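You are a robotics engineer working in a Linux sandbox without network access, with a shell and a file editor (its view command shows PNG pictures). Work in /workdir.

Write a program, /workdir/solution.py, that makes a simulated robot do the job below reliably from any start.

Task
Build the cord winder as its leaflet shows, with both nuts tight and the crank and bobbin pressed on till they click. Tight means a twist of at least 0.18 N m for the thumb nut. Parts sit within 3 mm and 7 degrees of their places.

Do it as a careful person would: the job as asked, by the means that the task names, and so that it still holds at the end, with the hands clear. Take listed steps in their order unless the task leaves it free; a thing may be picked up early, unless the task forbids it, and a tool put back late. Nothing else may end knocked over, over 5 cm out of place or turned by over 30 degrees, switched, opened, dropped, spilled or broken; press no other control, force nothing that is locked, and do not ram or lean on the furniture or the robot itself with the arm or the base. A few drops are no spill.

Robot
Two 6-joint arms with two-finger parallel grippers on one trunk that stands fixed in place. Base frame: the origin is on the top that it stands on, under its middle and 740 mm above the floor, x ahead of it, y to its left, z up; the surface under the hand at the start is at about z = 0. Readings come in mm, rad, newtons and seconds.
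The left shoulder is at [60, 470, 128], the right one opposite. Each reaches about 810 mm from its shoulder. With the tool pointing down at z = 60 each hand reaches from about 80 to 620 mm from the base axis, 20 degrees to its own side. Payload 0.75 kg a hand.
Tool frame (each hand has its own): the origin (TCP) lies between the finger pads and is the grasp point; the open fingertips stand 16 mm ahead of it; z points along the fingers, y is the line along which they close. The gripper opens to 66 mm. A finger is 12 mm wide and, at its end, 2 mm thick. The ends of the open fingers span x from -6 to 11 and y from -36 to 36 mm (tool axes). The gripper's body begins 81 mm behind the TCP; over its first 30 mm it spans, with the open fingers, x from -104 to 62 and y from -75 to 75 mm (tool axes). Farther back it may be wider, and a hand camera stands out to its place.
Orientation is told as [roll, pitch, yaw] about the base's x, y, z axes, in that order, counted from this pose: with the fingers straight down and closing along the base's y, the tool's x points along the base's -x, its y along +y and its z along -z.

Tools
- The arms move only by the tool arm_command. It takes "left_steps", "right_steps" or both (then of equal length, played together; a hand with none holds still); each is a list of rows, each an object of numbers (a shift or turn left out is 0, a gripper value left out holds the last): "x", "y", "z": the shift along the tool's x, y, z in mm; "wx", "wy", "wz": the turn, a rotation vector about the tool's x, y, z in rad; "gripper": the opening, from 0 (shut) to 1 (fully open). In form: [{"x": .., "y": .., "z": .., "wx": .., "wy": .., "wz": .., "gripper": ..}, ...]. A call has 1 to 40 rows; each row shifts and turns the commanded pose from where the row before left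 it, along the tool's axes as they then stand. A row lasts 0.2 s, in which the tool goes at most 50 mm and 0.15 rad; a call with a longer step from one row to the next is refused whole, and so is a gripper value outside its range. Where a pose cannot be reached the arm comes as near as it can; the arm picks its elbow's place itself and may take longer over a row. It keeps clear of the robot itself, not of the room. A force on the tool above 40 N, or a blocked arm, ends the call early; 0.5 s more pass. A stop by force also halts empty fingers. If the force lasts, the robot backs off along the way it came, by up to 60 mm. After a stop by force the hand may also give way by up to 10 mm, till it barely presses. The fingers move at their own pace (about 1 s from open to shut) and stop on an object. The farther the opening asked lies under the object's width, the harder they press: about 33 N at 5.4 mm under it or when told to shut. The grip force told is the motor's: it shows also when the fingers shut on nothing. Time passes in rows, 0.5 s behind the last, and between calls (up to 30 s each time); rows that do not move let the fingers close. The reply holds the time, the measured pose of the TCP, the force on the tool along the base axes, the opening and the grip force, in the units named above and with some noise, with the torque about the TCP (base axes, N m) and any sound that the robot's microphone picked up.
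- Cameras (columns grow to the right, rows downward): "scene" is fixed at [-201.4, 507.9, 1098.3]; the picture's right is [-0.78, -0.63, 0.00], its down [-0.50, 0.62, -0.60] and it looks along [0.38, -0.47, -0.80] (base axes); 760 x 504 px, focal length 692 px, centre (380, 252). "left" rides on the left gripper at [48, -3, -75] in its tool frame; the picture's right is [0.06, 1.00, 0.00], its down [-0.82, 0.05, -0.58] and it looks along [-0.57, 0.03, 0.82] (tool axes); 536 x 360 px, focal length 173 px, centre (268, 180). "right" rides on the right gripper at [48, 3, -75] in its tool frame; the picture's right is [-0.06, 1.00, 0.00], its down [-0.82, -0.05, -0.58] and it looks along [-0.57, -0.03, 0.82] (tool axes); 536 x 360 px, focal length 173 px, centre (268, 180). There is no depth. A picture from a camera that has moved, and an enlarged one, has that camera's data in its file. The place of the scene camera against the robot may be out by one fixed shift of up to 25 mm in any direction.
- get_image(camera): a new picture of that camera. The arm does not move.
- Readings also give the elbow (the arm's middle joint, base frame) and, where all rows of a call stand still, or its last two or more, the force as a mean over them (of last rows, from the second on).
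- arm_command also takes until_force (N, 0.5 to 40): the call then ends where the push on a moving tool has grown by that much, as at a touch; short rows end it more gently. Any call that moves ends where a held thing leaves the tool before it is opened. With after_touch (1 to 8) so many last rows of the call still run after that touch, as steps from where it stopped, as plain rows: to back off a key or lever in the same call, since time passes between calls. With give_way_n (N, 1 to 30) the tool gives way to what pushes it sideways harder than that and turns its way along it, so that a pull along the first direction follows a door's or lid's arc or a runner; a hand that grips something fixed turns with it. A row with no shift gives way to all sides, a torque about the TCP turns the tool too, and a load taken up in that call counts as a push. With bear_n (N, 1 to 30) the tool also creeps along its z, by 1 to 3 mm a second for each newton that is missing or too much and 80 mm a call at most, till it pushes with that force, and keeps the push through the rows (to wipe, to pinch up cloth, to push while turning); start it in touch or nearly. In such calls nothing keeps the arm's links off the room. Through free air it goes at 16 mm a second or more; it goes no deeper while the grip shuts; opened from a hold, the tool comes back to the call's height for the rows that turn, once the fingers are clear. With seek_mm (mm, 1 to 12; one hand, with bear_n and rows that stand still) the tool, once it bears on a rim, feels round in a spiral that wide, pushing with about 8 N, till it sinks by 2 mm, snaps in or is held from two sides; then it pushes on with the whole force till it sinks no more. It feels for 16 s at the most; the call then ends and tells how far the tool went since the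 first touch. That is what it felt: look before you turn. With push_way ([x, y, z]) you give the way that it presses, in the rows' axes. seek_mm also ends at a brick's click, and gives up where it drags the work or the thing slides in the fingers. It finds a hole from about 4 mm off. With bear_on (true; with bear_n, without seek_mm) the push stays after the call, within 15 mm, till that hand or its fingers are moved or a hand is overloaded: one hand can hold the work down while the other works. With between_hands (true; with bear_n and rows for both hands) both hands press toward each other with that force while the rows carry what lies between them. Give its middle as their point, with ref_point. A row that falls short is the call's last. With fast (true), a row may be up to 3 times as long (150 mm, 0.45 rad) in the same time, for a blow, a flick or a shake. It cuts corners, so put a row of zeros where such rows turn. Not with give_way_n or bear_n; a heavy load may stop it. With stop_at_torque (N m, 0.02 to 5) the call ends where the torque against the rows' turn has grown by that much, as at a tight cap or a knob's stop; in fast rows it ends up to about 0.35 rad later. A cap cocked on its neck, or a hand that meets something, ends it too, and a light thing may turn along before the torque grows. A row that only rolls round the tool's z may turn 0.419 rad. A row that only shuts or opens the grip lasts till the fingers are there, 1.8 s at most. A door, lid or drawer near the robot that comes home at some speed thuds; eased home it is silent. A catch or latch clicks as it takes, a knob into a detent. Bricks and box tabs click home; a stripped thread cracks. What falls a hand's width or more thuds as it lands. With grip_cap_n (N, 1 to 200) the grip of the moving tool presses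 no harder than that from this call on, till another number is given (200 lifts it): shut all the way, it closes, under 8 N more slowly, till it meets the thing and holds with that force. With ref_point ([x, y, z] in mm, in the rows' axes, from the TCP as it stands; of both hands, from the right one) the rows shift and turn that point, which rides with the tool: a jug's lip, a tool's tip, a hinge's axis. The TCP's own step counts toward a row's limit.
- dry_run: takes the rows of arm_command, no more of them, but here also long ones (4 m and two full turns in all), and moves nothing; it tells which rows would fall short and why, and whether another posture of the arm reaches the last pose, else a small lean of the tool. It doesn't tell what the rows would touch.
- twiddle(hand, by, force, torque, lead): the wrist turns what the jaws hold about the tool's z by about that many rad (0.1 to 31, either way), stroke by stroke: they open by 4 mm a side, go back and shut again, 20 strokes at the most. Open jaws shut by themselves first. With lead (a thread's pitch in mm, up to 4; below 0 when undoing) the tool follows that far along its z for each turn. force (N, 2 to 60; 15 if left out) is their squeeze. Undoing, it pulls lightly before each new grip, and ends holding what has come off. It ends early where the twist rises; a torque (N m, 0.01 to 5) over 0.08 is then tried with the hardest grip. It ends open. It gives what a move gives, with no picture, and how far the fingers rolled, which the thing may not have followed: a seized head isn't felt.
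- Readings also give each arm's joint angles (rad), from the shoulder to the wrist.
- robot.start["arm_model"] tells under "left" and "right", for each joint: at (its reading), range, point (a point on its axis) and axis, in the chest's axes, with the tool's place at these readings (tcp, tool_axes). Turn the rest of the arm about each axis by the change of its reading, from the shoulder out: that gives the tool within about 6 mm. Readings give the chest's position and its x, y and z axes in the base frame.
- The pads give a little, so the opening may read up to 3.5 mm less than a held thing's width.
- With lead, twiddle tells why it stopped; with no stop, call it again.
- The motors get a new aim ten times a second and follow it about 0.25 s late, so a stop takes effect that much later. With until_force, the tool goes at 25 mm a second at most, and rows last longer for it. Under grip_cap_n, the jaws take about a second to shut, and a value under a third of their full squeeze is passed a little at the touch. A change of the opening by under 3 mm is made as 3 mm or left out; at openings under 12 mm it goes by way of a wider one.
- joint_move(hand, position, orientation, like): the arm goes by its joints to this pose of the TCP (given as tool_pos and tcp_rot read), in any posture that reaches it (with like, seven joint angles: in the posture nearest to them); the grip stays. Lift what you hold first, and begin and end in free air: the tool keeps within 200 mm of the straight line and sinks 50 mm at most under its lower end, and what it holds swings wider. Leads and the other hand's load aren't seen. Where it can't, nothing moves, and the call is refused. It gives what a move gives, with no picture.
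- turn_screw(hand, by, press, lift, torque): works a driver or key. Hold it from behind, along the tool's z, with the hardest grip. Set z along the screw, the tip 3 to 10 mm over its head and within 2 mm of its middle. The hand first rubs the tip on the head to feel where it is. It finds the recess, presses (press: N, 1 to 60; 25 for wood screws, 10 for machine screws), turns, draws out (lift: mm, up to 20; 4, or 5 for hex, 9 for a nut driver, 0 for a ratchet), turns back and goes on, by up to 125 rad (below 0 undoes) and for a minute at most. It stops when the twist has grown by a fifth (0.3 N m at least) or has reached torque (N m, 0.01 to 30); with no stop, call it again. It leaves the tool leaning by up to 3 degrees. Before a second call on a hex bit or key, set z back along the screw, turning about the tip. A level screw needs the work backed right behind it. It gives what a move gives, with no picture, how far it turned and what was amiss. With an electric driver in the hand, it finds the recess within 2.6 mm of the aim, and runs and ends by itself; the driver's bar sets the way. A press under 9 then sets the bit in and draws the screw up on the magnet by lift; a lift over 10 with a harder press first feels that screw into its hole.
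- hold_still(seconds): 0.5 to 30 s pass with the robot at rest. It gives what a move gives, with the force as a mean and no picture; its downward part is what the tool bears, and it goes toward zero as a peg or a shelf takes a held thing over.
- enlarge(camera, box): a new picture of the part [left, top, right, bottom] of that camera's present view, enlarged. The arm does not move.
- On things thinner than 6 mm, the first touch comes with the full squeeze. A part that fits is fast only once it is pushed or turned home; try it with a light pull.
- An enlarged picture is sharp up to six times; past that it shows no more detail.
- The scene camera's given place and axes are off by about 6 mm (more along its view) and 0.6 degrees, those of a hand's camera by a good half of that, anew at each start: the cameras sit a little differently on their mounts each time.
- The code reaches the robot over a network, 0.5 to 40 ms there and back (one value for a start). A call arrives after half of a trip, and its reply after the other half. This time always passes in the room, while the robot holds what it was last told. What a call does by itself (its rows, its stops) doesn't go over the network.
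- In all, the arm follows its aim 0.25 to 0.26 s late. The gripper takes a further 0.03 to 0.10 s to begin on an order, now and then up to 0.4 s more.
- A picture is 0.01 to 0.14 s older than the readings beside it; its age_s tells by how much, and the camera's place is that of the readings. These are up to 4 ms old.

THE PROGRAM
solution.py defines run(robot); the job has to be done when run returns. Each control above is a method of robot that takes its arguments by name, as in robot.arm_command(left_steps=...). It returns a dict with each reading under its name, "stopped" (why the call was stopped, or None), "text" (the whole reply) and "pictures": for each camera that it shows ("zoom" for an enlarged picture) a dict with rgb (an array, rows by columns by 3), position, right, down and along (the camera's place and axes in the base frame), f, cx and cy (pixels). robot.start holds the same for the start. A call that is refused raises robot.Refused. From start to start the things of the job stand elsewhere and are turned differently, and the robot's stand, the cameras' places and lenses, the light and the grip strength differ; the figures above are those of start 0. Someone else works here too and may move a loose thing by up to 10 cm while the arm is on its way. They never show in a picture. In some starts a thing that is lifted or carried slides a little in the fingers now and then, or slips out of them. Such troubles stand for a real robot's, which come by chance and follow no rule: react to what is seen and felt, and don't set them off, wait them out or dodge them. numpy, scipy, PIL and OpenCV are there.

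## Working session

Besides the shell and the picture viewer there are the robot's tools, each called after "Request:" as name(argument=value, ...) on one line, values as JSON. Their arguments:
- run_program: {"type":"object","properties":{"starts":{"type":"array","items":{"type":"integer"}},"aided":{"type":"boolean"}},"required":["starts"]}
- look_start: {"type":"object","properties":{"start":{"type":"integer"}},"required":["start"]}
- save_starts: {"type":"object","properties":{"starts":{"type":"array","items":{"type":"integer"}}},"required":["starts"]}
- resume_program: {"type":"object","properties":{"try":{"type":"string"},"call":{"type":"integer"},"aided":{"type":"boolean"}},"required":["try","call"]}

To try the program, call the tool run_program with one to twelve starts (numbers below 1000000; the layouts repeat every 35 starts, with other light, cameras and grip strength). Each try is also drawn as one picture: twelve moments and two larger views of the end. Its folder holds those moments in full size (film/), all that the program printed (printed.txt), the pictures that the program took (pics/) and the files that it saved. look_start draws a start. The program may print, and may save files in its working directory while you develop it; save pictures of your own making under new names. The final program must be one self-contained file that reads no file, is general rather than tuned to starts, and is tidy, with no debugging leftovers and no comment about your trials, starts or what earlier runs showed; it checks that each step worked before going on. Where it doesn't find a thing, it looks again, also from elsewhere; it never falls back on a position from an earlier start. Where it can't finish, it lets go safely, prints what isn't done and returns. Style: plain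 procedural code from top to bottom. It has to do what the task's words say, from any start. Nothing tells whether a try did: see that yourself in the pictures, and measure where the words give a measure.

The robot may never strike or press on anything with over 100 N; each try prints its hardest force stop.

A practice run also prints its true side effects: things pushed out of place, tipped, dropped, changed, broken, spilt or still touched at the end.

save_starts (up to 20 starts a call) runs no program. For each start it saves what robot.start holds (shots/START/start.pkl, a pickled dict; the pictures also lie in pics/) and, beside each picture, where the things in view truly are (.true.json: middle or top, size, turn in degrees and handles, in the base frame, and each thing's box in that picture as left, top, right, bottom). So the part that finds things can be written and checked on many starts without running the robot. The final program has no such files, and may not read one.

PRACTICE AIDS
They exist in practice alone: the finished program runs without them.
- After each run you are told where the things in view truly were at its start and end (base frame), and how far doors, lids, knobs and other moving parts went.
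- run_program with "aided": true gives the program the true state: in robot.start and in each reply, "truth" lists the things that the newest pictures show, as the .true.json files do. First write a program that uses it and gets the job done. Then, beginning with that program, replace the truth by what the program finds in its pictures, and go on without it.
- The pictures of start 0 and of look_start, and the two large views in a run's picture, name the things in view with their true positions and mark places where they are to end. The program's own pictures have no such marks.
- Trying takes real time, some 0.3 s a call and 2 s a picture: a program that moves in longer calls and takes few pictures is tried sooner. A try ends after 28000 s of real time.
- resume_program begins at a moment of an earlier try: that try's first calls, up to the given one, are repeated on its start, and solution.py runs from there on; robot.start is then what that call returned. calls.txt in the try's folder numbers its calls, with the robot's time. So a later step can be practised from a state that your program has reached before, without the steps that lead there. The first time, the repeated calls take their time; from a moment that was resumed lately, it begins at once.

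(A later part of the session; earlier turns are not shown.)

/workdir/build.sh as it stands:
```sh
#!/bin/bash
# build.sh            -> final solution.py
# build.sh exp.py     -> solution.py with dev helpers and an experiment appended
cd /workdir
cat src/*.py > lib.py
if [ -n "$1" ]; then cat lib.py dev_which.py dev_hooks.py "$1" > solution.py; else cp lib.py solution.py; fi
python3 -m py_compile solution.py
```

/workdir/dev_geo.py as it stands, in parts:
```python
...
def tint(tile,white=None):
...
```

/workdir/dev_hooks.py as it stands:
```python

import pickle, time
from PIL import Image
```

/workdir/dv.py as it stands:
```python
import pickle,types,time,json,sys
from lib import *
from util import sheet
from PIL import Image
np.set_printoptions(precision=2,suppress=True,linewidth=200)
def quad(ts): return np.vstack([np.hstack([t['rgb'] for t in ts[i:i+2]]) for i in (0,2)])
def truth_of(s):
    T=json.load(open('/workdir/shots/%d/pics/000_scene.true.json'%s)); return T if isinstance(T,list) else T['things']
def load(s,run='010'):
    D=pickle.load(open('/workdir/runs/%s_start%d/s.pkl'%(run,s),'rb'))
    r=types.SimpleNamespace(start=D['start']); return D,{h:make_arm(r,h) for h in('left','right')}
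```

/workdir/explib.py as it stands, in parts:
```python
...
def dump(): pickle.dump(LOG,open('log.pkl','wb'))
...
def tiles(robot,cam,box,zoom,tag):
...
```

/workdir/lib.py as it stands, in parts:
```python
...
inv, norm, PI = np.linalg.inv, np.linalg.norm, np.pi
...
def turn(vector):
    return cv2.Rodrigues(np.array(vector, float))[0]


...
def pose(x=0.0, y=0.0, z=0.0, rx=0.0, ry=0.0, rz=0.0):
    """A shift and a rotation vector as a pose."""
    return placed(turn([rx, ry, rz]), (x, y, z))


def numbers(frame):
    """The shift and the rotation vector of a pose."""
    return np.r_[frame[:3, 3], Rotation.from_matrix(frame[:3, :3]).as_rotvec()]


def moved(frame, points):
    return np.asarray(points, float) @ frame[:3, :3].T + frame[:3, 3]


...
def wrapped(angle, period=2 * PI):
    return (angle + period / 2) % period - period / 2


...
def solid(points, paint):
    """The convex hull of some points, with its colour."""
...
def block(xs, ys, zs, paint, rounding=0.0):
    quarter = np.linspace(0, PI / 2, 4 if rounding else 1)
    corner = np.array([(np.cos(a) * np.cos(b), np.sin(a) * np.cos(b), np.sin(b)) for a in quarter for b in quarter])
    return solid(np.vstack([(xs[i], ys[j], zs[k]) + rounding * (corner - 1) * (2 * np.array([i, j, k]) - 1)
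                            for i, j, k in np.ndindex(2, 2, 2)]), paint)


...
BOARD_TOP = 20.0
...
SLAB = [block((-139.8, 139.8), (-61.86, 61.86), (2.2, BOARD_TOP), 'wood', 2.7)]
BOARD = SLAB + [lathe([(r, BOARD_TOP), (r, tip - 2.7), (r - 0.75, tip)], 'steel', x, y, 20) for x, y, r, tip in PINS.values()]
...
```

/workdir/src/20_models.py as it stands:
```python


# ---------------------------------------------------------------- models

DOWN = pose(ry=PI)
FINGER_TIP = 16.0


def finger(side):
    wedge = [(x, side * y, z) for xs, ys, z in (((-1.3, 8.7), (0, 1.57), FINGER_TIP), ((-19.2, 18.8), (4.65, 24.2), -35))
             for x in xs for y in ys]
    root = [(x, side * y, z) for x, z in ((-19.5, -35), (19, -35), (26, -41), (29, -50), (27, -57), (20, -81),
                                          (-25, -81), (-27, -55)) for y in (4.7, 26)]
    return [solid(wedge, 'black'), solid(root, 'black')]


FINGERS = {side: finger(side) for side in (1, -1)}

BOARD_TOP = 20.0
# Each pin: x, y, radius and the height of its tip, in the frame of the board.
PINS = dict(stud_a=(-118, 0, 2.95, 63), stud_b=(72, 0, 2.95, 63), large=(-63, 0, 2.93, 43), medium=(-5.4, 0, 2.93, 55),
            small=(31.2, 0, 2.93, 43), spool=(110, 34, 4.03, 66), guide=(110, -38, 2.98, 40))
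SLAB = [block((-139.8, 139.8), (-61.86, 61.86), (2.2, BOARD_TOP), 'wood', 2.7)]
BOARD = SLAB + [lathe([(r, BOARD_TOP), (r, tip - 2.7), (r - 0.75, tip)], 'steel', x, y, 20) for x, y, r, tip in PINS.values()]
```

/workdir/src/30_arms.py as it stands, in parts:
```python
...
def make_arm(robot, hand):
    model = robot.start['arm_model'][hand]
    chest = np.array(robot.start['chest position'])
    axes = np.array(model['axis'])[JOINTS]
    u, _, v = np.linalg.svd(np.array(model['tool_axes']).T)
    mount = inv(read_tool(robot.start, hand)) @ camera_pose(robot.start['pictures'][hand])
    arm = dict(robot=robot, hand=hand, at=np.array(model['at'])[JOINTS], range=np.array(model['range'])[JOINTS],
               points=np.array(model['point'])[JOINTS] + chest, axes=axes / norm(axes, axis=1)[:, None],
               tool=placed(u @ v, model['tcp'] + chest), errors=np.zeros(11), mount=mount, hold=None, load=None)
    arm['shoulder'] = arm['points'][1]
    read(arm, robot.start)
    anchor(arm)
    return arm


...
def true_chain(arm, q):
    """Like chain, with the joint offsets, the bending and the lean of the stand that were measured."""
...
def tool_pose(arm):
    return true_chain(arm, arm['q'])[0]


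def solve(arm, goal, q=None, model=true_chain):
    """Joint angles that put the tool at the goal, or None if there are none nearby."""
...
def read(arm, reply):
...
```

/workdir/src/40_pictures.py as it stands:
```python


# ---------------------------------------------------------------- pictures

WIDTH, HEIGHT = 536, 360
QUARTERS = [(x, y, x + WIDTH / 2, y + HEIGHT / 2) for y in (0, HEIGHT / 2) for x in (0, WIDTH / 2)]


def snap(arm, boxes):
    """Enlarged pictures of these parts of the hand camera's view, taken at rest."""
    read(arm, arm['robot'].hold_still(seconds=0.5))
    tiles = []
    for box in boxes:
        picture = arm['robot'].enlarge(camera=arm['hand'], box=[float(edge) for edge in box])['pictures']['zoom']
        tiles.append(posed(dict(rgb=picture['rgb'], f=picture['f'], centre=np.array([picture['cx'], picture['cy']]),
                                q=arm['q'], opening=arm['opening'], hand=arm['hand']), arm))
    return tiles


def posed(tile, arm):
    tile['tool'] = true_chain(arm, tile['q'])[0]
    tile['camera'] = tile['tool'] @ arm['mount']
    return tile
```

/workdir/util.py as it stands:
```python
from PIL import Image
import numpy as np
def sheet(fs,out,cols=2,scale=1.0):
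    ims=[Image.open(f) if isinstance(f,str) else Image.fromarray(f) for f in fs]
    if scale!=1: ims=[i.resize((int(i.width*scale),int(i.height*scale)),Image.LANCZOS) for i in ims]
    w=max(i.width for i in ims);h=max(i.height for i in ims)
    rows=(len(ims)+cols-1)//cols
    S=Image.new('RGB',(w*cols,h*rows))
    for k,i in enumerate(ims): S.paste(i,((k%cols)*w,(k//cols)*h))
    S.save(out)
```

View /workdir/pics/a.png

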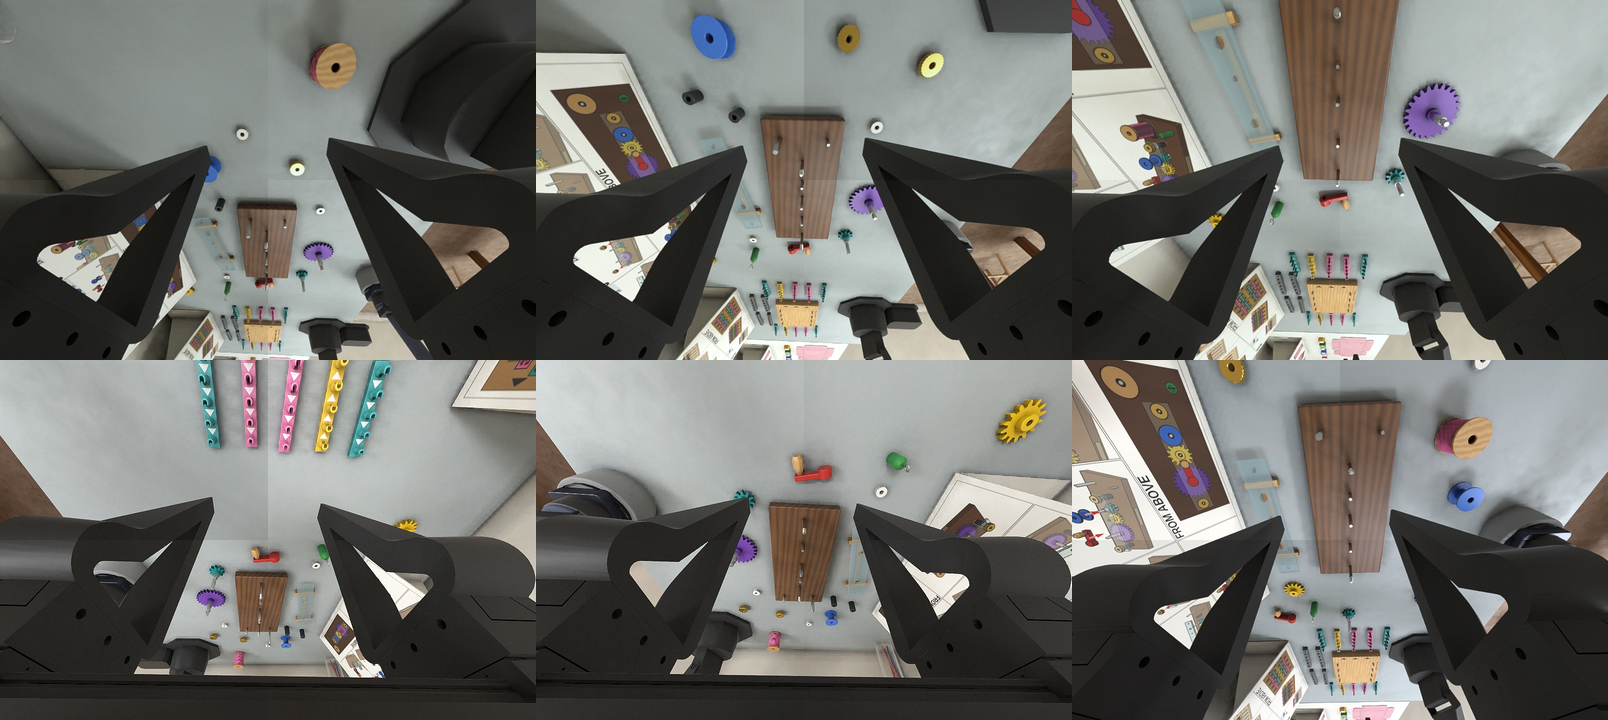

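```bash
cd /workdir && python3 - <<'E'
s=open('src/40_pictures.py').read()
s=s[:s.index('def posed')]+'''def posed(tile, arm):
    tile['tool'] = true_chain(arm, tile['q'])[0]
    tile['camera'] = tile['tool'] @ arm['mount']
    tile['fingers'] = fingers_at(tile['tool'], tile['opening'])
    return tile


def fingers_at(tool, opening):
    return [(FINGERS[side], tool @ pose(y=side * opening / 2)) for side in (1, -1)]


def pixels(tile, points):
    """Where points of the base frame lie in a picture."""
    local = moved(inv(tile['camera']), points)
    return local[..., :2] / np.maximum(local[..., 2:], 1.0) * tile['f'] + tile['centre']


def on_level(tile, spots, height):
    """Where the rays through some pixels meet a level plane."""
    spots = np.atleast_2d(spots)
    rays = np.c_[(spots - tile['centre']) / tile['f'], np.ones(len(spots))] @ tile['camera'][:3, :3].T
    eye = tile['camera'][:3, 3]
    return eye + rays * ((height - eye[2]) / np.minimum(rays[:, 2], -0.02))[:, None]


def box_around(arm, points, margin):
    """The part of the camera's view that shows these points of the base frame as large as it can."""
    view = dict(camera=tool_pose(arm) @ arm['mount'], f=arm['f'], centre=np.array([WIDTH, HEIGHT]) / 2)
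    spots = np.clip(pixels(view, points), 0, [WIDTH, HEIGHT])
    low, high = spots.min(0) - margin, spots.max(0) + margin
    size = np.array([WIDTH, HEIGHT]) * np.clip(((high - low) / [WIDTH, HEIGHT]).max(), 1 / 6, 0.75)
    corner = np.clip((low + high - size) / 2, 0, [WIDTH, HEIGHT] - size)
    return (*corner, *(corner + size))


def sample(image, spots, border=cv2.BORDER_CONSTANT):
    return cv2.remap(image, (spots - 0.5).astype(np.float32), None, cv2.INTER_LINEAR, borderMode=border)


def stencil(tile, things, paint=None):
    """The pixels that some (solids, pose) things cover; with paint, those where that colour is in front."""
    mask = np.zeros(tile['rgb'].shape[:2], np.uint8)
    eye = tile['camera'][:3, 3]
    pieces = [(norm(moved(frame, piece['middle']) - eye), piece, frame) for solids, frame in things for piece in solids]
    for _, piece, frame in sorted(pieces, key=lambda entry: -entry[0]):
        spots = np.clip(pixels(tile, moved(frame, piece['points'])) - 0.5, -20000, 20000)
        cv2.fillConvexPoly(mask, cv2.convexHull((spots * 16).astype(np.int32)), int(paint in (None, piece['paint'])), shift=4)
    return mask


def grown(mask, by):
    return cv2.dilate(mask, cv2.getStructuringElement(cv2.MORPH_ELLIPSE, (2 * by + 1, 2 * by + 1)))


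# Hue and its tolerance in degrees, and the least and most saturation, all against the grey of the table.
PAINTS = dict(wood=(-43, 19, 0.2, 0.9), pale=(-55, 16, 0.25, 0.95), brass=(-74, 19, 0.3, 1.7), yellow=(-83, 11, 0.7, 9),
              red=(-5, 17, 0.5, 9), pink=(23, 15, 0.35, 9), purple=(59, 16, 0.35, 9), blue=(129, 18, 0.35, 9),
              teal=(180, 18, 0.3, 9), green=(-138, 18, 0.3, 9))


def tinted(tile):
    """Adds each pixel's colour and brightness against the table, and whether the fingers hide it."""
    if 'light' not in tile:
        logs = np.log(cv2.GaussianBlur(tile['rgb'].astype(np.float32), (0, 0), 0.8) + 4)
        colour, light = logs[..., [0, 2]] - logs[..., [1]], logs.mean(2)
        hidden = grown(stencil(tile, tile['fingers']), int(tile['f'] / 45)) > 0
        grey = np.array([0, -0.04])
        for limit in (0.2, 0.1, 0.06):
            plain = ((norm(colour[::4, ::4] - grey, axis=2) < limit) & (light[::4, ::4] > 4.1) & ~hidden[::4, ::4])
            if plain.mean() > 0.02:
                grey = np.median(colour[::4, ::4][plain], axis=0)
        colour = (colour - grey).astype(np.float32)
        level = np.median(light[::4, ::4][plain]) if plain.any() else 5.0
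        table = (np.where(plain, light[::4, ::4], level) * 40).astype(np.uint8)
        table = cv2.resize(cv2.medianBlur(table, 2 * int(tile['f'] / 28) + 1), (WIDTH, HEIGHT)) / np.float32(40)
        tile.update(colour=colour, strength=norm(colour, axis=2), light=light - table, glare=light - level, hidden=hidden,
                    hue=np.degrees(np.arctan2(colour[..., 1], colour[..., 0])))
    return tile


def painted(tile, paint):
    """The pixels that have a part's colour."""
    tinted(tile)
    if paint == 'white':
        mask = (tile['light'] > 0.2) & (tile['strength'] < 0.22)
    elif paint == 'black':
        mask = (tile['light'] < -0.75) & (tile['strength'] < 0.25)
    else:
        hue, tolerance, least, most = PAINTS[paint]
        mask = (abs(wrapped(tile['hue'] - hue, 360)) < tolerance) & (tile['strength'] > least) & (tile['strength'] < most)
    return (mask & ~tile['hidden']).astype(np.uint8)


def contour(piece, eye, step):
    """Points along a convex solid's outline as seen from the eye, and the outward normals there."""
    planes = piece['planes']
    ahead = -planes[np.argmax(planes[:, :3] @ eye + planes[:, 3]), :3]
    across = np.cross(ahead, np.eye(3)[np.argmin(abs(ahead))])
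    rays = piece['points'] - eye
    spots = np.c_[rays @ across, rays @ np.cross(ahead, across)] / (rays @ ahead)[:, None]
    ring = cv2.convexHull((1000 * (spots - spots.mean(0))).astype(np.float32), returnPoints=False).ravel()
    sides = piece['points'][np.roll(ring, -1)] - piece['points'][ring]
    normals = np.cross(rays[ring], sides)
    lengths = norm(normals, axis=1) / norm(rays[ring], axis=1) + 1e-9
    ends = np.r_[0, np.cumsum(lengths)]
    stations = np.arange(step / 2, ends[-1], step)
    side = np.searchsorted(ends, stations) - 1
    points = piece['points'][ring[side]] + ((stations - ends[side]) / lengths[side])[:, None] * sides[side]
    normals = normals[side] / (norm(normals[side], axis=1)[:, None] + 1e-12)
    return points, normals * np.sign(((points - piece['middle']) * normals).sum(1))[:, None]


def crossing(piece, eye, rays, margin):
    """How far along each ray it enters and leaves a solid that is grown by the margin."""
    rate = rays @ piece['planes'][:, :3].T
    along = (margin - piece['planes'][:, :3] @ eye - piece['planes'][:, 3]) / np.where(abs(rate) < 1e-9, 1e-9, rate)
    return np.where(rate < 0, along, -np.inf).max(1), np.where(rate >= 0, along, np.inf).min(1)


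def outline(solids, frame, camera, screens, step):
    """The visible outline of a model: points, normals and the index of the solid, in the model's own frame."""
    contours = [contour(piece, moved(inv(frame), camera[:3, 3]), step) for piece in solids]
    points, normals = (np.vstack(column) for column in zip(*contours))
    owner = np.concatenate([np.full(len(ring), index) for index, (ring, _) in enumerate(contours)])
    paints = np.array([piece['paint'] for piece in solids])[owner]
    seen = np.ones(len(points), bool)
    for number, (pieces, where) in enumerate([(solids, frame)] + screens):
        margin = 1.2 if number else 0.15
        eye = moved(inv(where), camera[:3, 3])
        rays = moved(inv(where) @ frame, points) - eye
        directions = rays / norm(rays, axis=1)[:, None]
        for index, piece in enumerate(pieces):
            offset = piece['middle'] - eye
            near = seen & (offset @ offset - (directions @ offset) ** 2 < (piece['size'] + 2 * margin) ** 2)
            if number == 0:
                near &= owner != index
            if near.any():
                enter, leave = crossing(piece, eye, rays[near], margin)
                seen[near] = ~((enter < leave) & (leave > 0) & ((enter < 1) | (paints[near] == piece['paint'])))
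    return points[seen], normals[seen], owner[seen]


def edges(tile, spots, normals, shrink):
    """Offsets and strengths of the edges that cross short lines through the spots, in pixels of a shrunk picture."""
    if ('soft', shrink) not in tile:
        tile['soft', shrink] = cv2.GaussianBlur(np.sqrt(tile['rgb'].astype(np.float32) + 8), (0, 0), 0.7 * shrink)
    offsets = np.arange(-10.0, 11.0)
    lines = spots[:, None] + normals[:, None] * offsets[:, None] * shrink
    aside = (normals @ [[0, 1], [-1, 0]])[:, None] * 1.5 * shrink
    values = sum(sample(tile['soft', shrink], lines + k * aside, cv2.BORDER_REPLICATE) for k in (-1, 0, 1)) / 3
    change = (values[:, 2:] - values[:, :-2]) / 2
    grey = change.mean(2, keepdims=True)
    slope = np.sqrt(grey[..., 0] ** 2 + 4 * ((change - grey) ** 2).sum(2))
    before, here, after = slope[:, :-2], slope[:, 1:-1], slope[:, 2:]
    peak = (here > before) & (here >= after) & (here > 0.05)
    where = offsets[2:-2] + peak * 0.5 * (before - after) / np.minimum(before - 2 * here + after, -1e-6)
    return where, peak * here ** 2 / (here ** 2 + 0.15 ** 2) * np.sqrt(here / (slope.max(1, keepdims=True) + 1e-6))


def matches(points, normals, frame, tile, reach):
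    """For the outline points that a picture shows: the lines along which they were sought, and the edges found."""
    view = inv(tile['camera']) @ frame
    local = moved(view, points)
    spots = local[:, :2] / np.maximum(local[:, 2:], 1.0) * tile['f'] + tile['centre']
    shown = np.flatnonzero((local[:, 2] > 10) & (spots > 3).all(1) & (spots < [WIDTH - 3, HEIGHT - 3]).all(1))
    if len(shown) == 0:
        return None
    across = (normals[shown] @ view[:3, :3].T)[:, :2]
    across /= norm(across, axis=1)[:, None]
    span = reach * tile['f'] / np.median(local[shown, 2])
    shrink = int(np.ceil(span / 9))
    where, strength = edges(tile, spots[shown], across, shrink)
    return dict(tile=tile, shown=shown, across=across, f=tile['f'] / shrink, span=span / shrink, where=where,
                strength=strength, start=((spots[shown] - tile['centre']) * across).sum(1) / shrink)


def pull(match, points, frame, sharpness):
    """How the edges pull on the outline: Jacobian, residual and weight of each point, and the scale of the residual."""
    view = inv(match['tile']['camera']) @ frame
    local = moved(view, points)
    slant = (local[:, :2] * match['across']).sum(1) / local[:, 2]
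    offset = slant * match['f'] - match['start']
    width = max(match['span'] / sharpness, 0.8)
    votes = match['strength'] * np.exp(-0.5 * ((match['where'] - offset[:, None]) / width) ** 2)
    total = votes.sum(1)
    gradient = np.c_[match['across'], -slant] * (match['f'] / local[:, 2:]) @ view[:3, :3]
    residual = (votes * match['where']).sum(1) / (total + 1e-9) - offset
    return np.c_[gradient, np.cross(points, gradient)], residual, total / (total + 0.15), 3 * width


def fit(solids, guess, tiles, screens, spread, reaches, step=1.0):
    """Moves a model till its outline lies on the edges in some pictures that were taken from one place.

    spread tells how far the guess may be off along and about the model's axes, and reaches how far
    edges are sought in each round. Returns the pose and, for each solid, how well edges bear it out.
    """
    frame, stiffness = guess, 1 / np.array(spread, float) ** 2
    for reach in reaches:
        points, normals, owner = outline(solids, frame, tiles[0]['camera'], screens + tiles[0]['fingers'], step)
        found = [match for match in (matches(points, normals, frame, tile, reach) for tile in tiles) if match]
        if not found:
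            return guess, np.zeros(0), np.zeros(0, int)
        for sharpness in (2, 2.5, 3.2, 4, 5):
            system, push, weights = np.diag(stiffness), -stiffness * numbers(inv(guess) @ frame), []
            for match in found:
                jacobian, residual, weight, scale = pull(match, points[match['shown']], frame, sharpness)
                system = system + (jacobian.T * weight) @ jacobian / scale ** 2
                push = push + jacobian.T @ (weight * residual) / scale ** 2
                weights.append(weight)
            frame = frame @ pose(*np.linalg.solve(system, push))
    return frame, np.concatenate(weights), owner[np.concatenate([match['shown'] for match in found])]


def top_view(tiles, evidence, height):
    """The mean evidence of some pictures on a level grid, and how many of them see each cell."""
    points = np.dstack([GRID, np.full(GRID.shape[:2], height)])
    total, count = np.zeros((2,) + GRID.shape[:2], np.float32)
    for tile in tiles:
        spots = pixels(tile, points)
        seen = sample(np.float32(~tinted(tile)['hidden']), spots) * (moved(inv(tile['camera']), points)[..., 2] > 30)
        seen *= np.minimum(1, 300 / norm(points - tile['camera'][:3, 3], axis=2)) ** 4
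        total += seen * sample(np.float32(evidence(tile)), spots)
        count += seen
    return total / (count + 0.02), count


def rectangle(image, length, width, rim, turns):
    """The pose and contrast of the rectangle in a top view that stands out most from its rim."""
    best, middle = (-np.inf, None), np.array(image.shape[::-1]) // 2
    side = int(norm(image.shape))
    inner, outer = (tuple(2 * round((size + extra) / CELL / 2) + 1 for size in (length, width)) for extra in (0, 2 * rim))
    for angle in turns:
        back = np.c_[turn([0, 0, angle])[:2, :2], middle - turn([0, 0, angle])[:2, :2] @ [side // 2, side // 2]]
        turned = cv2.warpAffine(image, back, (side, side), flags=cv2.INTER_LINEAR | cv2.WARP_INVERSE_MAP)
        inside, around = (cv2.boxFilter(turned, -1, size, normalize=False) for size in (inner, outer))
        contrast = inside / np.prod(inner) - (around - inside) / (np.prod(outer) - np.prod(inner))
        _, score, _, spot = cv2.minMaxLoc(contrast)
        if score > best[0]:
            best = score, pose(*(GRID[0, 0] + back @ [*spot, 1] * CELL), rz=angle)
    return best[1], best[0]
'''
s=s.replace('''QUARTERS = [(x, y, x + WIDTH / 2, y + HEIGHT / 2) for y in (0, HEIGHT / 2) for x in (0, WIDTH / 2)]
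''','''WIDE = [(0, 0, 268, 180), (268, 0, 536, 180), (134, 120, 402, 300)]
CELL = 3.0
GRID = np.dstack(np.meshgrid(np.arange(0, 720, CELL), np.arange(-660, 450, CELL)))
''')
open('src/40_pictures.py','w').write(s)
s=open('src/30_arms.py').read()
s=s.replace("mount=mount, hold=None, load=None)","mount=mount,\n               f=robot.start['pictures'][hand]['f'], hold=None, load=None)")
open('src/30_arms.py','w').write(s)
s=open('src/20_models.py').read()
s=s.replace('''    return [solid(wedge, 'black'), solid(root, 'black')]''','''    return [solid(wedge, 'finger'), solid(root, 'finger'), block((-25, 29), sorted((side * 20, side * 62)), (-81, -46), 'finger')]''')
open('src/20_models.py','w').write(s)
E
cat >> dv.py <<'E'
def fresh(D,arms):
    for g in D['survey']+D['cal']+D['fingers']:
        for t in g: posed(t,arms[t['hand']])
def draw(tile,solids,T,screens=[],img=None,col=(0,255,0),step=0.5,gamma=1):
    img=(255*(tile['rgb']/255.)**gamma).astype(np.uint8) if img is None else img
    P,N,o=outline(solids,T,tile['camera'],screens,step)
    for u in pixels(tile,moved(T,P)):
        if 0<=u[0]<img.shape[1] and 0<=u[1]<img.shape[0]: img[int(u[1]),int(u[0])]=col
    return img
E
./build.sh && cat > t12.py <<'E'
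from dv import *
ims=[]
COL=dict(wood=(150,80,30),brass=(200,160,0),yellow=(255,255,0),red=(255,0,0),pink=(255,120,200),purple=(150,0,255),blue=(0,0,255),teal=(0,200,200),green=(0,200,0),white=(255,255,255),black=(0,0,0))
for s,k in ((11,1),(14,2),(15,1)):
    D,arms=load(s); fresh(D,arms); g=D['survey'][k]
    t0=time.time(); out=[]
    for t in g:
        tinted(t); im=np.full((360,536,3),110,np.uint8); im[t['hidden']]=(60,60,90)
        for p,c in COL.items(): im[painted(t,p)>0]=c
        out.append(dict(rgb=im))
    print(time.time()-t0)
    ims+=[quad(g)[:520],quad(out)[:520]]
sheet(ims,'pics/a.png',2,0.65)
E
python3 t12.py
```

```text
0.18358445167541504
0.16563034057617188
0.16388535499572754
```

View /workdir/pics/a.png

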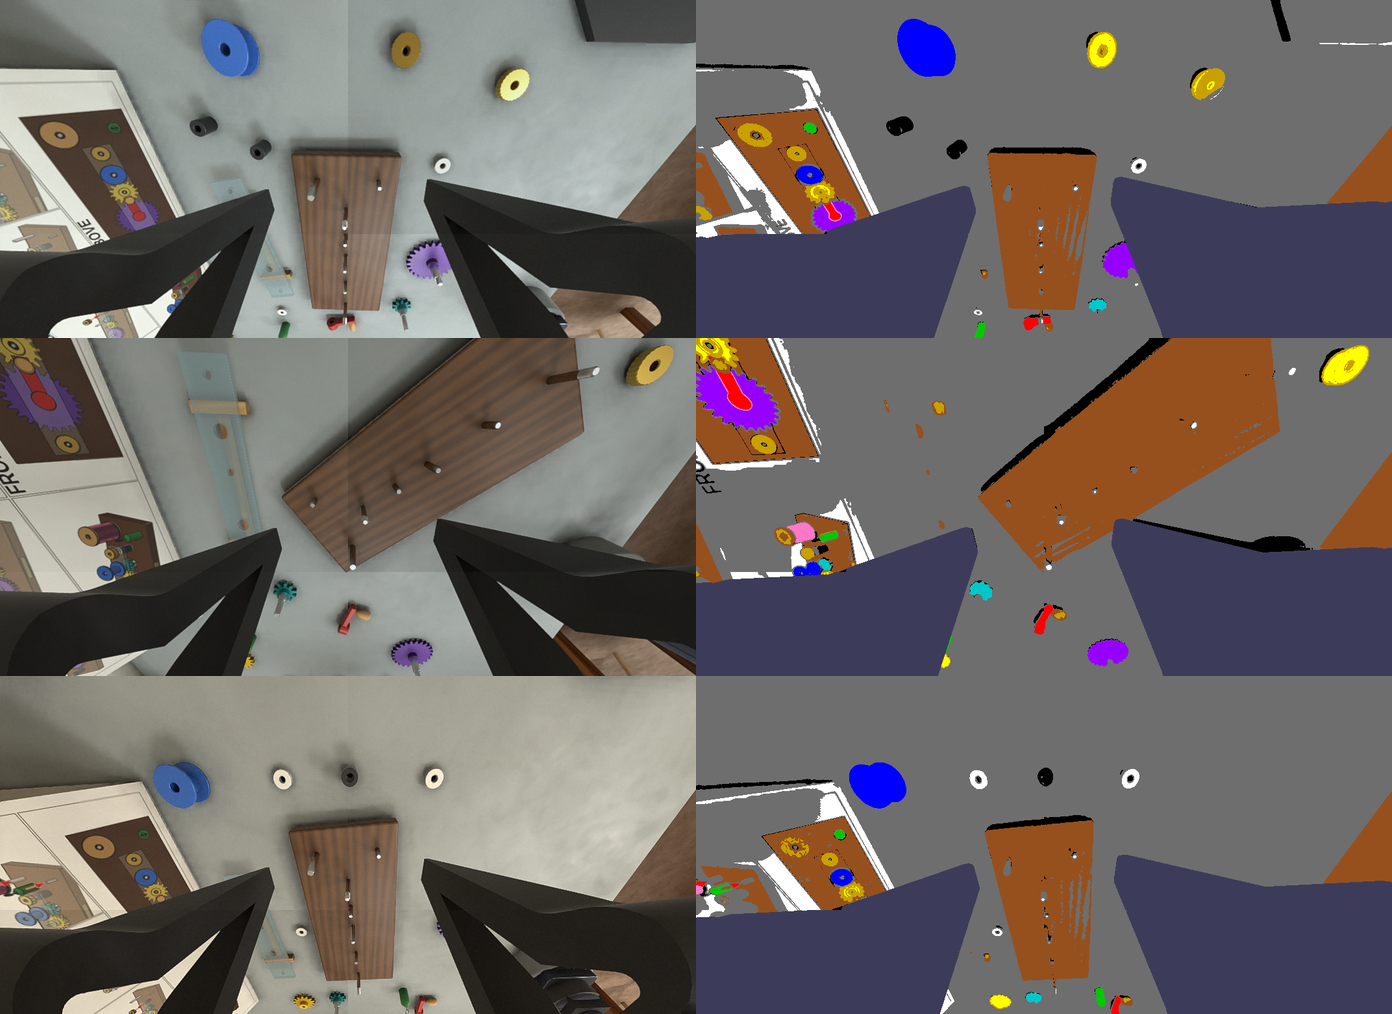

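```bash
cd /workdir && cat > src/50_calibration.py <<'E'


# ---------------------------------------------------------------- the board, and the arms' own errors

def fit_mount(arm, tiles):
    """Finds the camera's place on the hand from the outline of the open fingers."""
    wedges = [solid(FINGERS[side][0]['points'] + [0, side * tiles[0]['opening'] / 2, 0], 'finger') for side in (1, -1)]
    views = [dict(tile, camera=arm['mount'], fingers=[]) for tile in tiles]
    frame, support, owner = fit(wedges, np.eye(4), views, [], [4, 4, 4, 0.005, 0.005, 0.005], (8, 5, 3, 1.5, 0.8), 2.0)
    arm['mount'] = inv(frame) @ arm['mount']
    return support.mean()


def spot_board(tiles, screens=()):
    """The rough pose of the board, by its colour and size; which end is which stays open."""
    wood, _ = top_view(tiles, lambda tile: painted(tile, 'wood'), BOARD_TOP - 4)
    frame, contrast = rectangle(wood, 280, 124, 30, np.radians(np.arange(0, 180, 3)))
    return frame if contrast > 0.3 else None


def fit_board(tiles, guess, screens, reaches, spread=(20, 20, 20, 0.08, 0.08, 0.1)):
    """The board's pose, and how well the edges bear out its slab and its pins."""
    frame = guess
    if len(reaches) > 3:
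        frame = fit(SLAB, guess, tiles, screens, spread, reaches[:-3], 3.0)[0]
    frame, support, owner = fit(BOARD, frame, tiles, screens, spread, reaches[-3:], 1.5)
    slab, pins = support[owner == 0], support[owner > 0]
    return frame, slab.sum() / (len(slab) + 10), pins.sum() / (len(pins) + 10)


def fit_errors(arms, sightings, board):
    """Adjusts the errors of both arms, their cameras' places and the board's pose to sightings of the board."""
    mounts = {hand: arm['finger_mount'] for hand, arm in arms.items()}
    each = np.r_[0.015, 0.015, 0.015, 0.04, 0.04, 0.04, 0.01, 0.01, 0.005, 0.008, 0.008, [0.4] * 3, [0.003] * 3]
    scale = np.r_[each, each, 30, 30, 0.1]

    def apply(scaled):
        values = scaled * scale
        for arm, own in zip(arms.values(), values[:-3].reshape(2, -1)):
            arm['errors'], arm['mount'] = own[:11], pose(*own[11:]) @ mounts[arm['hand']]
        return board @ pose(values[-3], values[-2], rz=values[-1])

    def misfit(scaled):
        frame = apply(scaled)
        return np.array([numbers(inv(frame) @ true_chain(arms[hand], q)[0] @ arms[hand]['mount'] @ seen)
                         for hand, q, seen in sightings]) / [0.4, 0.4, 0.5, 0.004, 0.003, 0.002]

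    def tempered(scaled):
        residual = misfit(scaled)
        return np.r_[(residual / (1 + (residual ** 2).mean(1, keepdims=True) / 4) ** 0.35).ravel(), scaled]

    result = least_squares(tempered, np.zeros(len(scale)), diff_step=None, max_nfev=15).x
    return apply(result), np.sqrt((misfit(result) ** 2).mean(1))
E
./build.sh && cat > t13.py <<'E'
from dv import *
for s in (6,11,14,15):
    D,arms=load(s); fresh(D,arms)
    for i,h in enumerate(('right','left')):
        a=arms[h]; m0=a['mount']
        for name,ts in (('zoom',D['fingers'][i]),('survey',[t for g in D['survey'] for t in g if t['hand']==h])):
            a['mount']=m0; t0=time.time(); sup=fit_mount(a,ts); print(s,h,name,'%.2f'%sup,numbers(a['mount']@inv(m0))*[1,1,1,57,57,57],'%.1fs'%(time.time()-t0))
        a['finger_mount']=a['mount']
    fresh(D,arms); t0=time.time()
    B=spot_board([t for g in D['survey'] for t in g]); print('rough',numbers(B)*[1,1,1,57,57,57],truth_of(s)[0]['centre'],truth_of(s)[0]['yaw'],'%.1fs'%(time.time()-t0))
    S=[]; tb=truth_of(s)[0]; B0=pose(*tb['centre'][:2],rz=np.radians(tb['yaw']))
    for g in D['cal']+D['survey']:
        t0=time.time(); G=spot_board(g)
        if G is None: print('  none'); continue
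        if G[:3,0]@B0[:3,0]<0: G=G@pose(rz=PI)
        T,a,b=fit_board(g,G,[],(20,12,7,4,2,1)); t1=time.time()-t0
        T2,a2,b2=fit_board(g,T@pose(rz=PI),[],(2,1))
        print('  ',g[0]['hand'],numbers(inv(B0)@T)*[1,1,1,57,57,57],'%.2f %.2f | flipped %.2f %.2f  %.1fs'%(a,b,a2,b2,t1))
        if a>0.6 and b>0.5: S.append((g[0]['hand'],g[0]['q'],inv(g[0]['camera'])@T))
    t0=time.time(); T,r=fit_errors(arms,S,B0); print(numbers(inv(B0)@T)*[1,1,1,57,57,57],r,'%.1fs'%(time.time()-t0))
    for a in arms.values(): print('  ',np.degrees(a['errors']),numbers(a['mount']@inv(a['finger_mount']))*[1,1,1,57,57,57])
    pickle.dump((arms,T),open('cal_%d.pkl'%s,'wb'))
E
python3 t13.py
```

```text
6 right zoom 0.85 [ 6.39  4.21 -3.28  0.09  0.15 -0.01] 0.1s
6 right survey 0.62 [ 6.27  4.19 -2.68  0.06  0.1  -0.05] 0.2s
6 left zoom 0.86 [-0.72 -0.29  2.61  0.06  0.11 -0.13] 0.1s
6 left survey 0.55 [-0.54 -0.3   1.54  0.08 -0.01 -0.24] 0.1s
rough [294.   -57.     0.     0.     0.    89.54] [295.0, -61.0, 33.0] -90.0 0.6s
   right [-0.57  0.46 -1.51  0.11  0.03 -1.44] 0.84 0.70 | flipped 0.84 0.23  0.3s
   right [-0.9   0.49 -0.92 -0.13  0.27 -1.43] 0.84 0.73 | flipped 0.83 0.29  0.4s
   right [-1.48  0.63 -2.22  1.42 -0.7  -0.61] 0.68 0.58 | flipped 0.70 0.14  0.3s
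   right [ 75.03 -78.06  -7.75   2.65  -1.91  88.05] 0.34 0.19 | flipped 0.33 0.20  0.3s
   right [-0.89 -0.45 -1.52  0.09  0.4  -1.28] 0.84 0.71 | flipped 0.83 0.18  0.3s
   right [-1.23  0.35 -0.85 -0.06  0.37 -1.5 ] 0.84 0.71 | flipped 0.83 0.19  0.3s
   left [-9.28 -1.97 -2.63 -0.56  1.29 -2.15] 0.83 0.72 | flipped 0.83 0.28  0.3s
   left [-9.15  1.61 -4.07 -0.63  1.94 -1.61] 0.84 0.68 | flipped 0.84 0.20  0.4s
   left [-9.7  -0.42 -5.54 -0.32  1.71 -1.79] 0.84 0.70 | flipped 0.84 0.21  0.3s
   right [10.42  9.34  0.62  0.38  1.88 -1.56] 0.78 0.67 | flipped 0.78 0.48  0.2s
   right [-1.21  4.7  -0.24  0.08 -0.04 -1.42] 0.83 0.78 | flipped 0.83 0.49  0.3s
   right [-1.14  1.08 -1.16  0.04  0.09 -1.45] 0.84 0.75 | flipped 0.84 0.28  0.3s
   left [ -5.25 -13.71  -3.82  -1.39   0.65  -1.72] 0.84 0.74 | flipped 0.84 0.54  0.2s
   left [-9.62 -5.91 -4.28 -1.05  1.31 -1.81] 0.85 0.75 | flipped 0.85 0.38  0.3s
[ 3.35  1.94  0.    0.    0.   -0.91] [ 0.26  0.22  3.8   0.36  0.33  0.8   0.28  0.39 10.76  0.52  0.28  0.55  0.32] 1.9s
   [ 0.85 -0.09 -0.28 -0.63 -1.33  1.79 -0.21 -0.19 -0.1   0.04  0.62] [-0.16 -0.07  0.12 -0.07 -0.05 -0.01]
   [-0.44 -0.54  0.22 -0.13  0.3  -0.93  0.15  0.06  0.05 -0.01  0.14] [-0.05  0.21 -0.1   0.09 -0.1  -0.01]
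11 right zoom 0.86 [-2.   -0.92  2.8   0.07  0.09  0.03] 0.1s
11 right survey 0.57 [-1.88 -0.94  2.15  0.03 -0.09  0.16] 0.2s
11 left zoom 0.69 [ 2.67  0.8  -2.64 -0.14  0.09  0.04] 0.1s
11 left survey 0.38 [-1.06  1.18 -2.01 -0.06 -0.01  0.08] 0.1s
rough [ 318.   -138.      0.      0.      0.     89.54] [315.0, -128.0, 33.0] -89.0 0.6s
   right [10.12  2.53  2.   -0.81 -1.51 -4.85] 0.84 0.73 | flipped 0.83 0.32  0.3s
   right [ 9.38  3.61 -0.91 -1.74 -0.28 -5.05] 0.84 0.77 | flipped 0.83 0.26  0.3s
   right [ 6.72 -0.98  0.27  0.71 -2.   -4.62] 0.81 0.34 | flipped 0.81 0.15  0.3s
   right [ 8.31  2.41 -0.61 -1.57 -0.53 -5.03] 0.84 0.75 | flipped 0.81 0.14  0.3s
   right [14.92  2.04  0.95 -0.62 -0.42 -5.06] 0.84 0.65 | flipped 0.83 0.18  0.3s
   right [ 8.37 -0.67 -1.53 -2.48 -0.4  -4.55] 0.83 0.71 | flipped 0.83 0.26  0.3s
   right [ 7.14 19.44 -0.24 -1.48  1.05 -5.04] 0.80 0.68 | flipped 0.80 0.46  0.2s
   right [ 4.11  7.93 -2.97 -1.83 -1.91 -4.92] 0.82 0.51 | flipped 0.81 0.40  0.2s
   right [11.84 -3.38  1.65 -1.14 -0.99 -4.96] 0.83 0.64 | flipped 0.83 0.31  0.2s
   left [-14.75  -4.06 -32.47  -0.98   3.2   -1.03] 0.84 0.75 | flipped 0.84 0.59  0.2s
   left [-16.23   4.75 -23.13  -0.17   3.42  -0.67] 0.85 0.73 | flipped 0.84 0.49  0.2s
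[ 6.75  5.83  0.    0.    0.   -1.04] [0.58 0.49 0.28 0.84 0.44 2.87 6.9  0.55 0.73 0.51] 1.2s
   [-0.23 -0.33 -1.16  1.68 -1.1  -0.49  0.25 -0.52  0.   -0.04  0.1 ] [ 0.12 -0.   -0.06  0.08 -0.01  0.  ]
   [-0.55 -0.19  0.51  0.02 -2.1  -4.41  0.47  0.26 -0.17 -0.09 -0.52] [-0.09  0.11  0.05  0.09 -0.03 -0.02]
14 right zoom 0.85 [-3.42 -3.99  3.85  0.25  0.09 -0.05] 0.1s
14 right survey 0.61 [-3.41 -3.99  3.84  0.25 -0.09 -0.04] 0.2s
14 left zoom 0.86 [-0.01  0.79  0.67 -0.04  0.16 -0.05] 0.1s
14 left survey 0.65 [-0.06  0.75  0.67 -0.04  0.14 -0.15] 0.1s
rough [ 247.43 -124.45    0.      0.      0.     32.83] [241.0, -136.0, 33.0] 35.0 0.5s
   right [ 2.95  2.38 -0.07  0.07 -0.72 -3.28] 0.84 0.76 | flipped 0.83 0.19  0.2s
   right [ 2.53  2.68  2.08  1.44 -0.51 -3.21] 0.82 0.72 | flipped 0.82 0.09  0.3s
   right [ 5.21  2.84 -0.16 -0.06 -0.45 -3.26] 0.83 0.79 | flipped 0.82 0.17  0.2s
   right [-28.21   4.49   2.95  -0.61  -0.75  -3.47] 0.56 0.13 | flipped 0.57 0.26  0.3s
   right [ 0.98  3.53  0.57  1.26 -1.   -3.13] 0.84 0.71 | flipped 0.84 0.18  0.3s
   right [ 2.58  2.76  2.05  1.28 -0.26 -3.33] 0.84 0.74 | flipped 0.82 0.17  0.2s
   left [ 19.38   3.27 -14.44   1.2   -4.87   0.16] 0.84 0.77 | flipped 0.84 0.26  0.2s
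   right [ 20.1  -16.32   2.31   5.63  -0.51  -2.7 ] 0.75 0.40 | flipped 0.76 0.20  0.2s
   right [12.12  1.05  2.21  0.53 -0.68 -3.36] 0.83 0.79 | flipped 0.82 0.10  0.2s
   right [ 2.91  8.15  0.71  0.68 -0.43 -3.24] 0.83 0.76 | flipped 0.82 0.16  0.2s
   left [33.25 48.69 -9.48  8.44 -2.31 -2.98] 0.68 0.32 | flipped 0.70 0.19  0.2s
   left [ 24.48   5.2  -22.87   1.54  -4.89  -0.07] 0.84 0.76 | flipped 0.84 0.23  0.2s
[-1.15 -1.99  0.    0.    0.   -0.54] [0.29 0.34 0.09 0.43 0.3  0.22 0.36 0.31 0.25] 0.9s
   [-1.07 -0.49 -0.18  4.58 -0.81 -1.49  0.22 -0.07 -0.04 -0.27  0.2 ] [ 0.1   0.06 -0.01 -0.01 -0.02  0.01]
   [-0.47  0.11  0.05 -0.44  0.57 -3.15 -0.03  0.05 -0.08 -0.1  -0.08] [-0.16  0.04 -0.06  0.12 -0.06 -0.02]
15 right zoom 0.86 [-1.11  1.26  1.14  0.02  0.12 -0.02] 0.1s
15 right survey 0.65 [-1.24  1.15  2.08  0.07  0.14 -0.18] 0.1s
15 left zoom 0.84 [ 1.71  3.72 -1.66  0.17  0.01 -0.18] 0.1s
15 left survey 0.67 [ 1.41  3.6  -0.83  0.18 -0.13 -0.47] 0.1s
rough [ 315.   -144.      0.      0.      0.     89.54] [321.0, -130.0, 33.0] -90.0 0.5s
   right [13.53 -0.35  0.03 -1.71 -2.61  2.32] 0.84 0.67 | flipped 0.84 0.32  0.3s
   right [13.05  2.22 -5.95 -0.68 -3.34  1.98] 0.84 0.76 | flipped 0.82 0.24  0.3s
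   right [13.68 -3.47 -0.28 -1.73 -2.03  2.42] 0.83 0.77 | flipped 0.83 0.13  0.2s
   right [12.04  0.51 -5.2  -1.14 -2.69  2.34] 0.84 0.77 | flipped 0.83 0.18  0.3s
   right [17.82  3.35 -1.95 -0.98 -3.24  1.75] 0.84 0.65 | flipped 0.83 0.23  0.2s
   right [11.3  -3.44 -6.81 -1.56 -2.77  2.89] 0.83 0.71 | flipped 0.83 0.23  0.3s
   right [  4.9  -22.51  -8.3   -2.56  -1.33   2.19] 0.84 0.79 | flipped 0.84 0.53  0.2s
   right [10.66 -9.93 -9.03 -2.07 -3.6   2.31] 0.80 0.57 | flipped 0.81 0.45  0.2s
   right [17.05  2.82 -0.73 -0.76 -2.89  2.2 ] 0.84 0.62 | flipped 0.84 0.32  0.2s
   left [ 15.63 -13.49  20.9   -2.33  -3.37  -0.04] 0.83 0.73 | flipped 0.83 0.58  0.2s
   left [  7.54 -18.63   6.41  -3.16  -2.09  -0.54] 0.84 0.73 | flipped 0.84 0.48  0.2s
[-1.94  8.53  0.    0.    0.    0.17] [0.4  0.47 0.5  0.28 0.54 0.3  0.64 4.53 0.47 0.43 0.39] 1.1s
   [ 0.36  0.25 -0.55 -4.15 -0.02  1.03 -0.34 -0.26  0.01  0.42  0.5 ] [-0.01 -0.01 -0.04  0.12  0.03 -0.01]
   [-0.13  0.04 -0.13  0.93 -2.75  1.84  0.05  0.06  0.    0.07 -0.25] [ 0.08  0.17 -0.24 -0.23 -0.13  0.01]
```

```bash
cd /workdir && cat >> src/40_pictures.py <<'E'


def clutter(tile):
    """The pixels that show anything but bare table."""
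    light = tinted(tile)['light']
    steps = cv2.morphologyEx(light, cv2.MORPH_GRADIENT, np.ones((3, 3), np.uint8)) > 0.16
    return (tile['strength'] > 0.17) | (light < -0.75) | (light > 0.2) | steps


def glassy(tile):
    """How much each pixel has of the cover's faint blue tint."""
    colour = tinted(tile)['colour']
    return np.clip((colour @ [-0.93, 0.37] - 0.02) / 0.1, 0, 1) * (tile['strength'] < 0.35)
E
./build.sh && cat > t14.py <<'E'
from dv import *
ims=[]
for s in (6,11,14,15):
    D,_=load(s); arms,B=pickle.load(open('cal_%d.pkl'%s,'rb')); fresh(D,arms)
    tiles=[t for g in D['survey'] for t in g]
    c,n=top_view(tiles,clutter,0); g,_=top_view(tiles,glassy,16)
    T,sc=rectangle(g,218,40,15,np.radians(np.arange(0,180,2))); print(s,numbers(T)*[1,1,1,57,57,57],sc,[t['centre']+[t['yaw']] for t in truth_of(s) if t['name']=='gear cover'])
    ims.append(np.uint8(255*np.clip(np.dstack([c,g,n<0.1]),0,1)).transpose(1,0,2)[::-1,::-1])
sheet(ims,'pics/a.png',2,1.8)
E
python3 t14.py
```

```text
6 [429.86 -42.52   0.     0.     0.    91.53] 0.3435020760314105 [[426.0, -36.0, 15.0, -87.0]]
11 [ 450.02 -131.78    0.      0.      0.     99.48] 0.32705694519788064 [[444.0, -126.0, 15.0, -80.0]]
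14 [ 440.64 -116.82    0.      0.      0.     87.55] 0.3296409462607148 [[440.0, -114.0, 15.0, -92.0]]
15 [ 471.   -108.      0.      0.      0.     89.54] 0.345393418932481 [[461.0, -112.0, 15.0, -89.0]]
```

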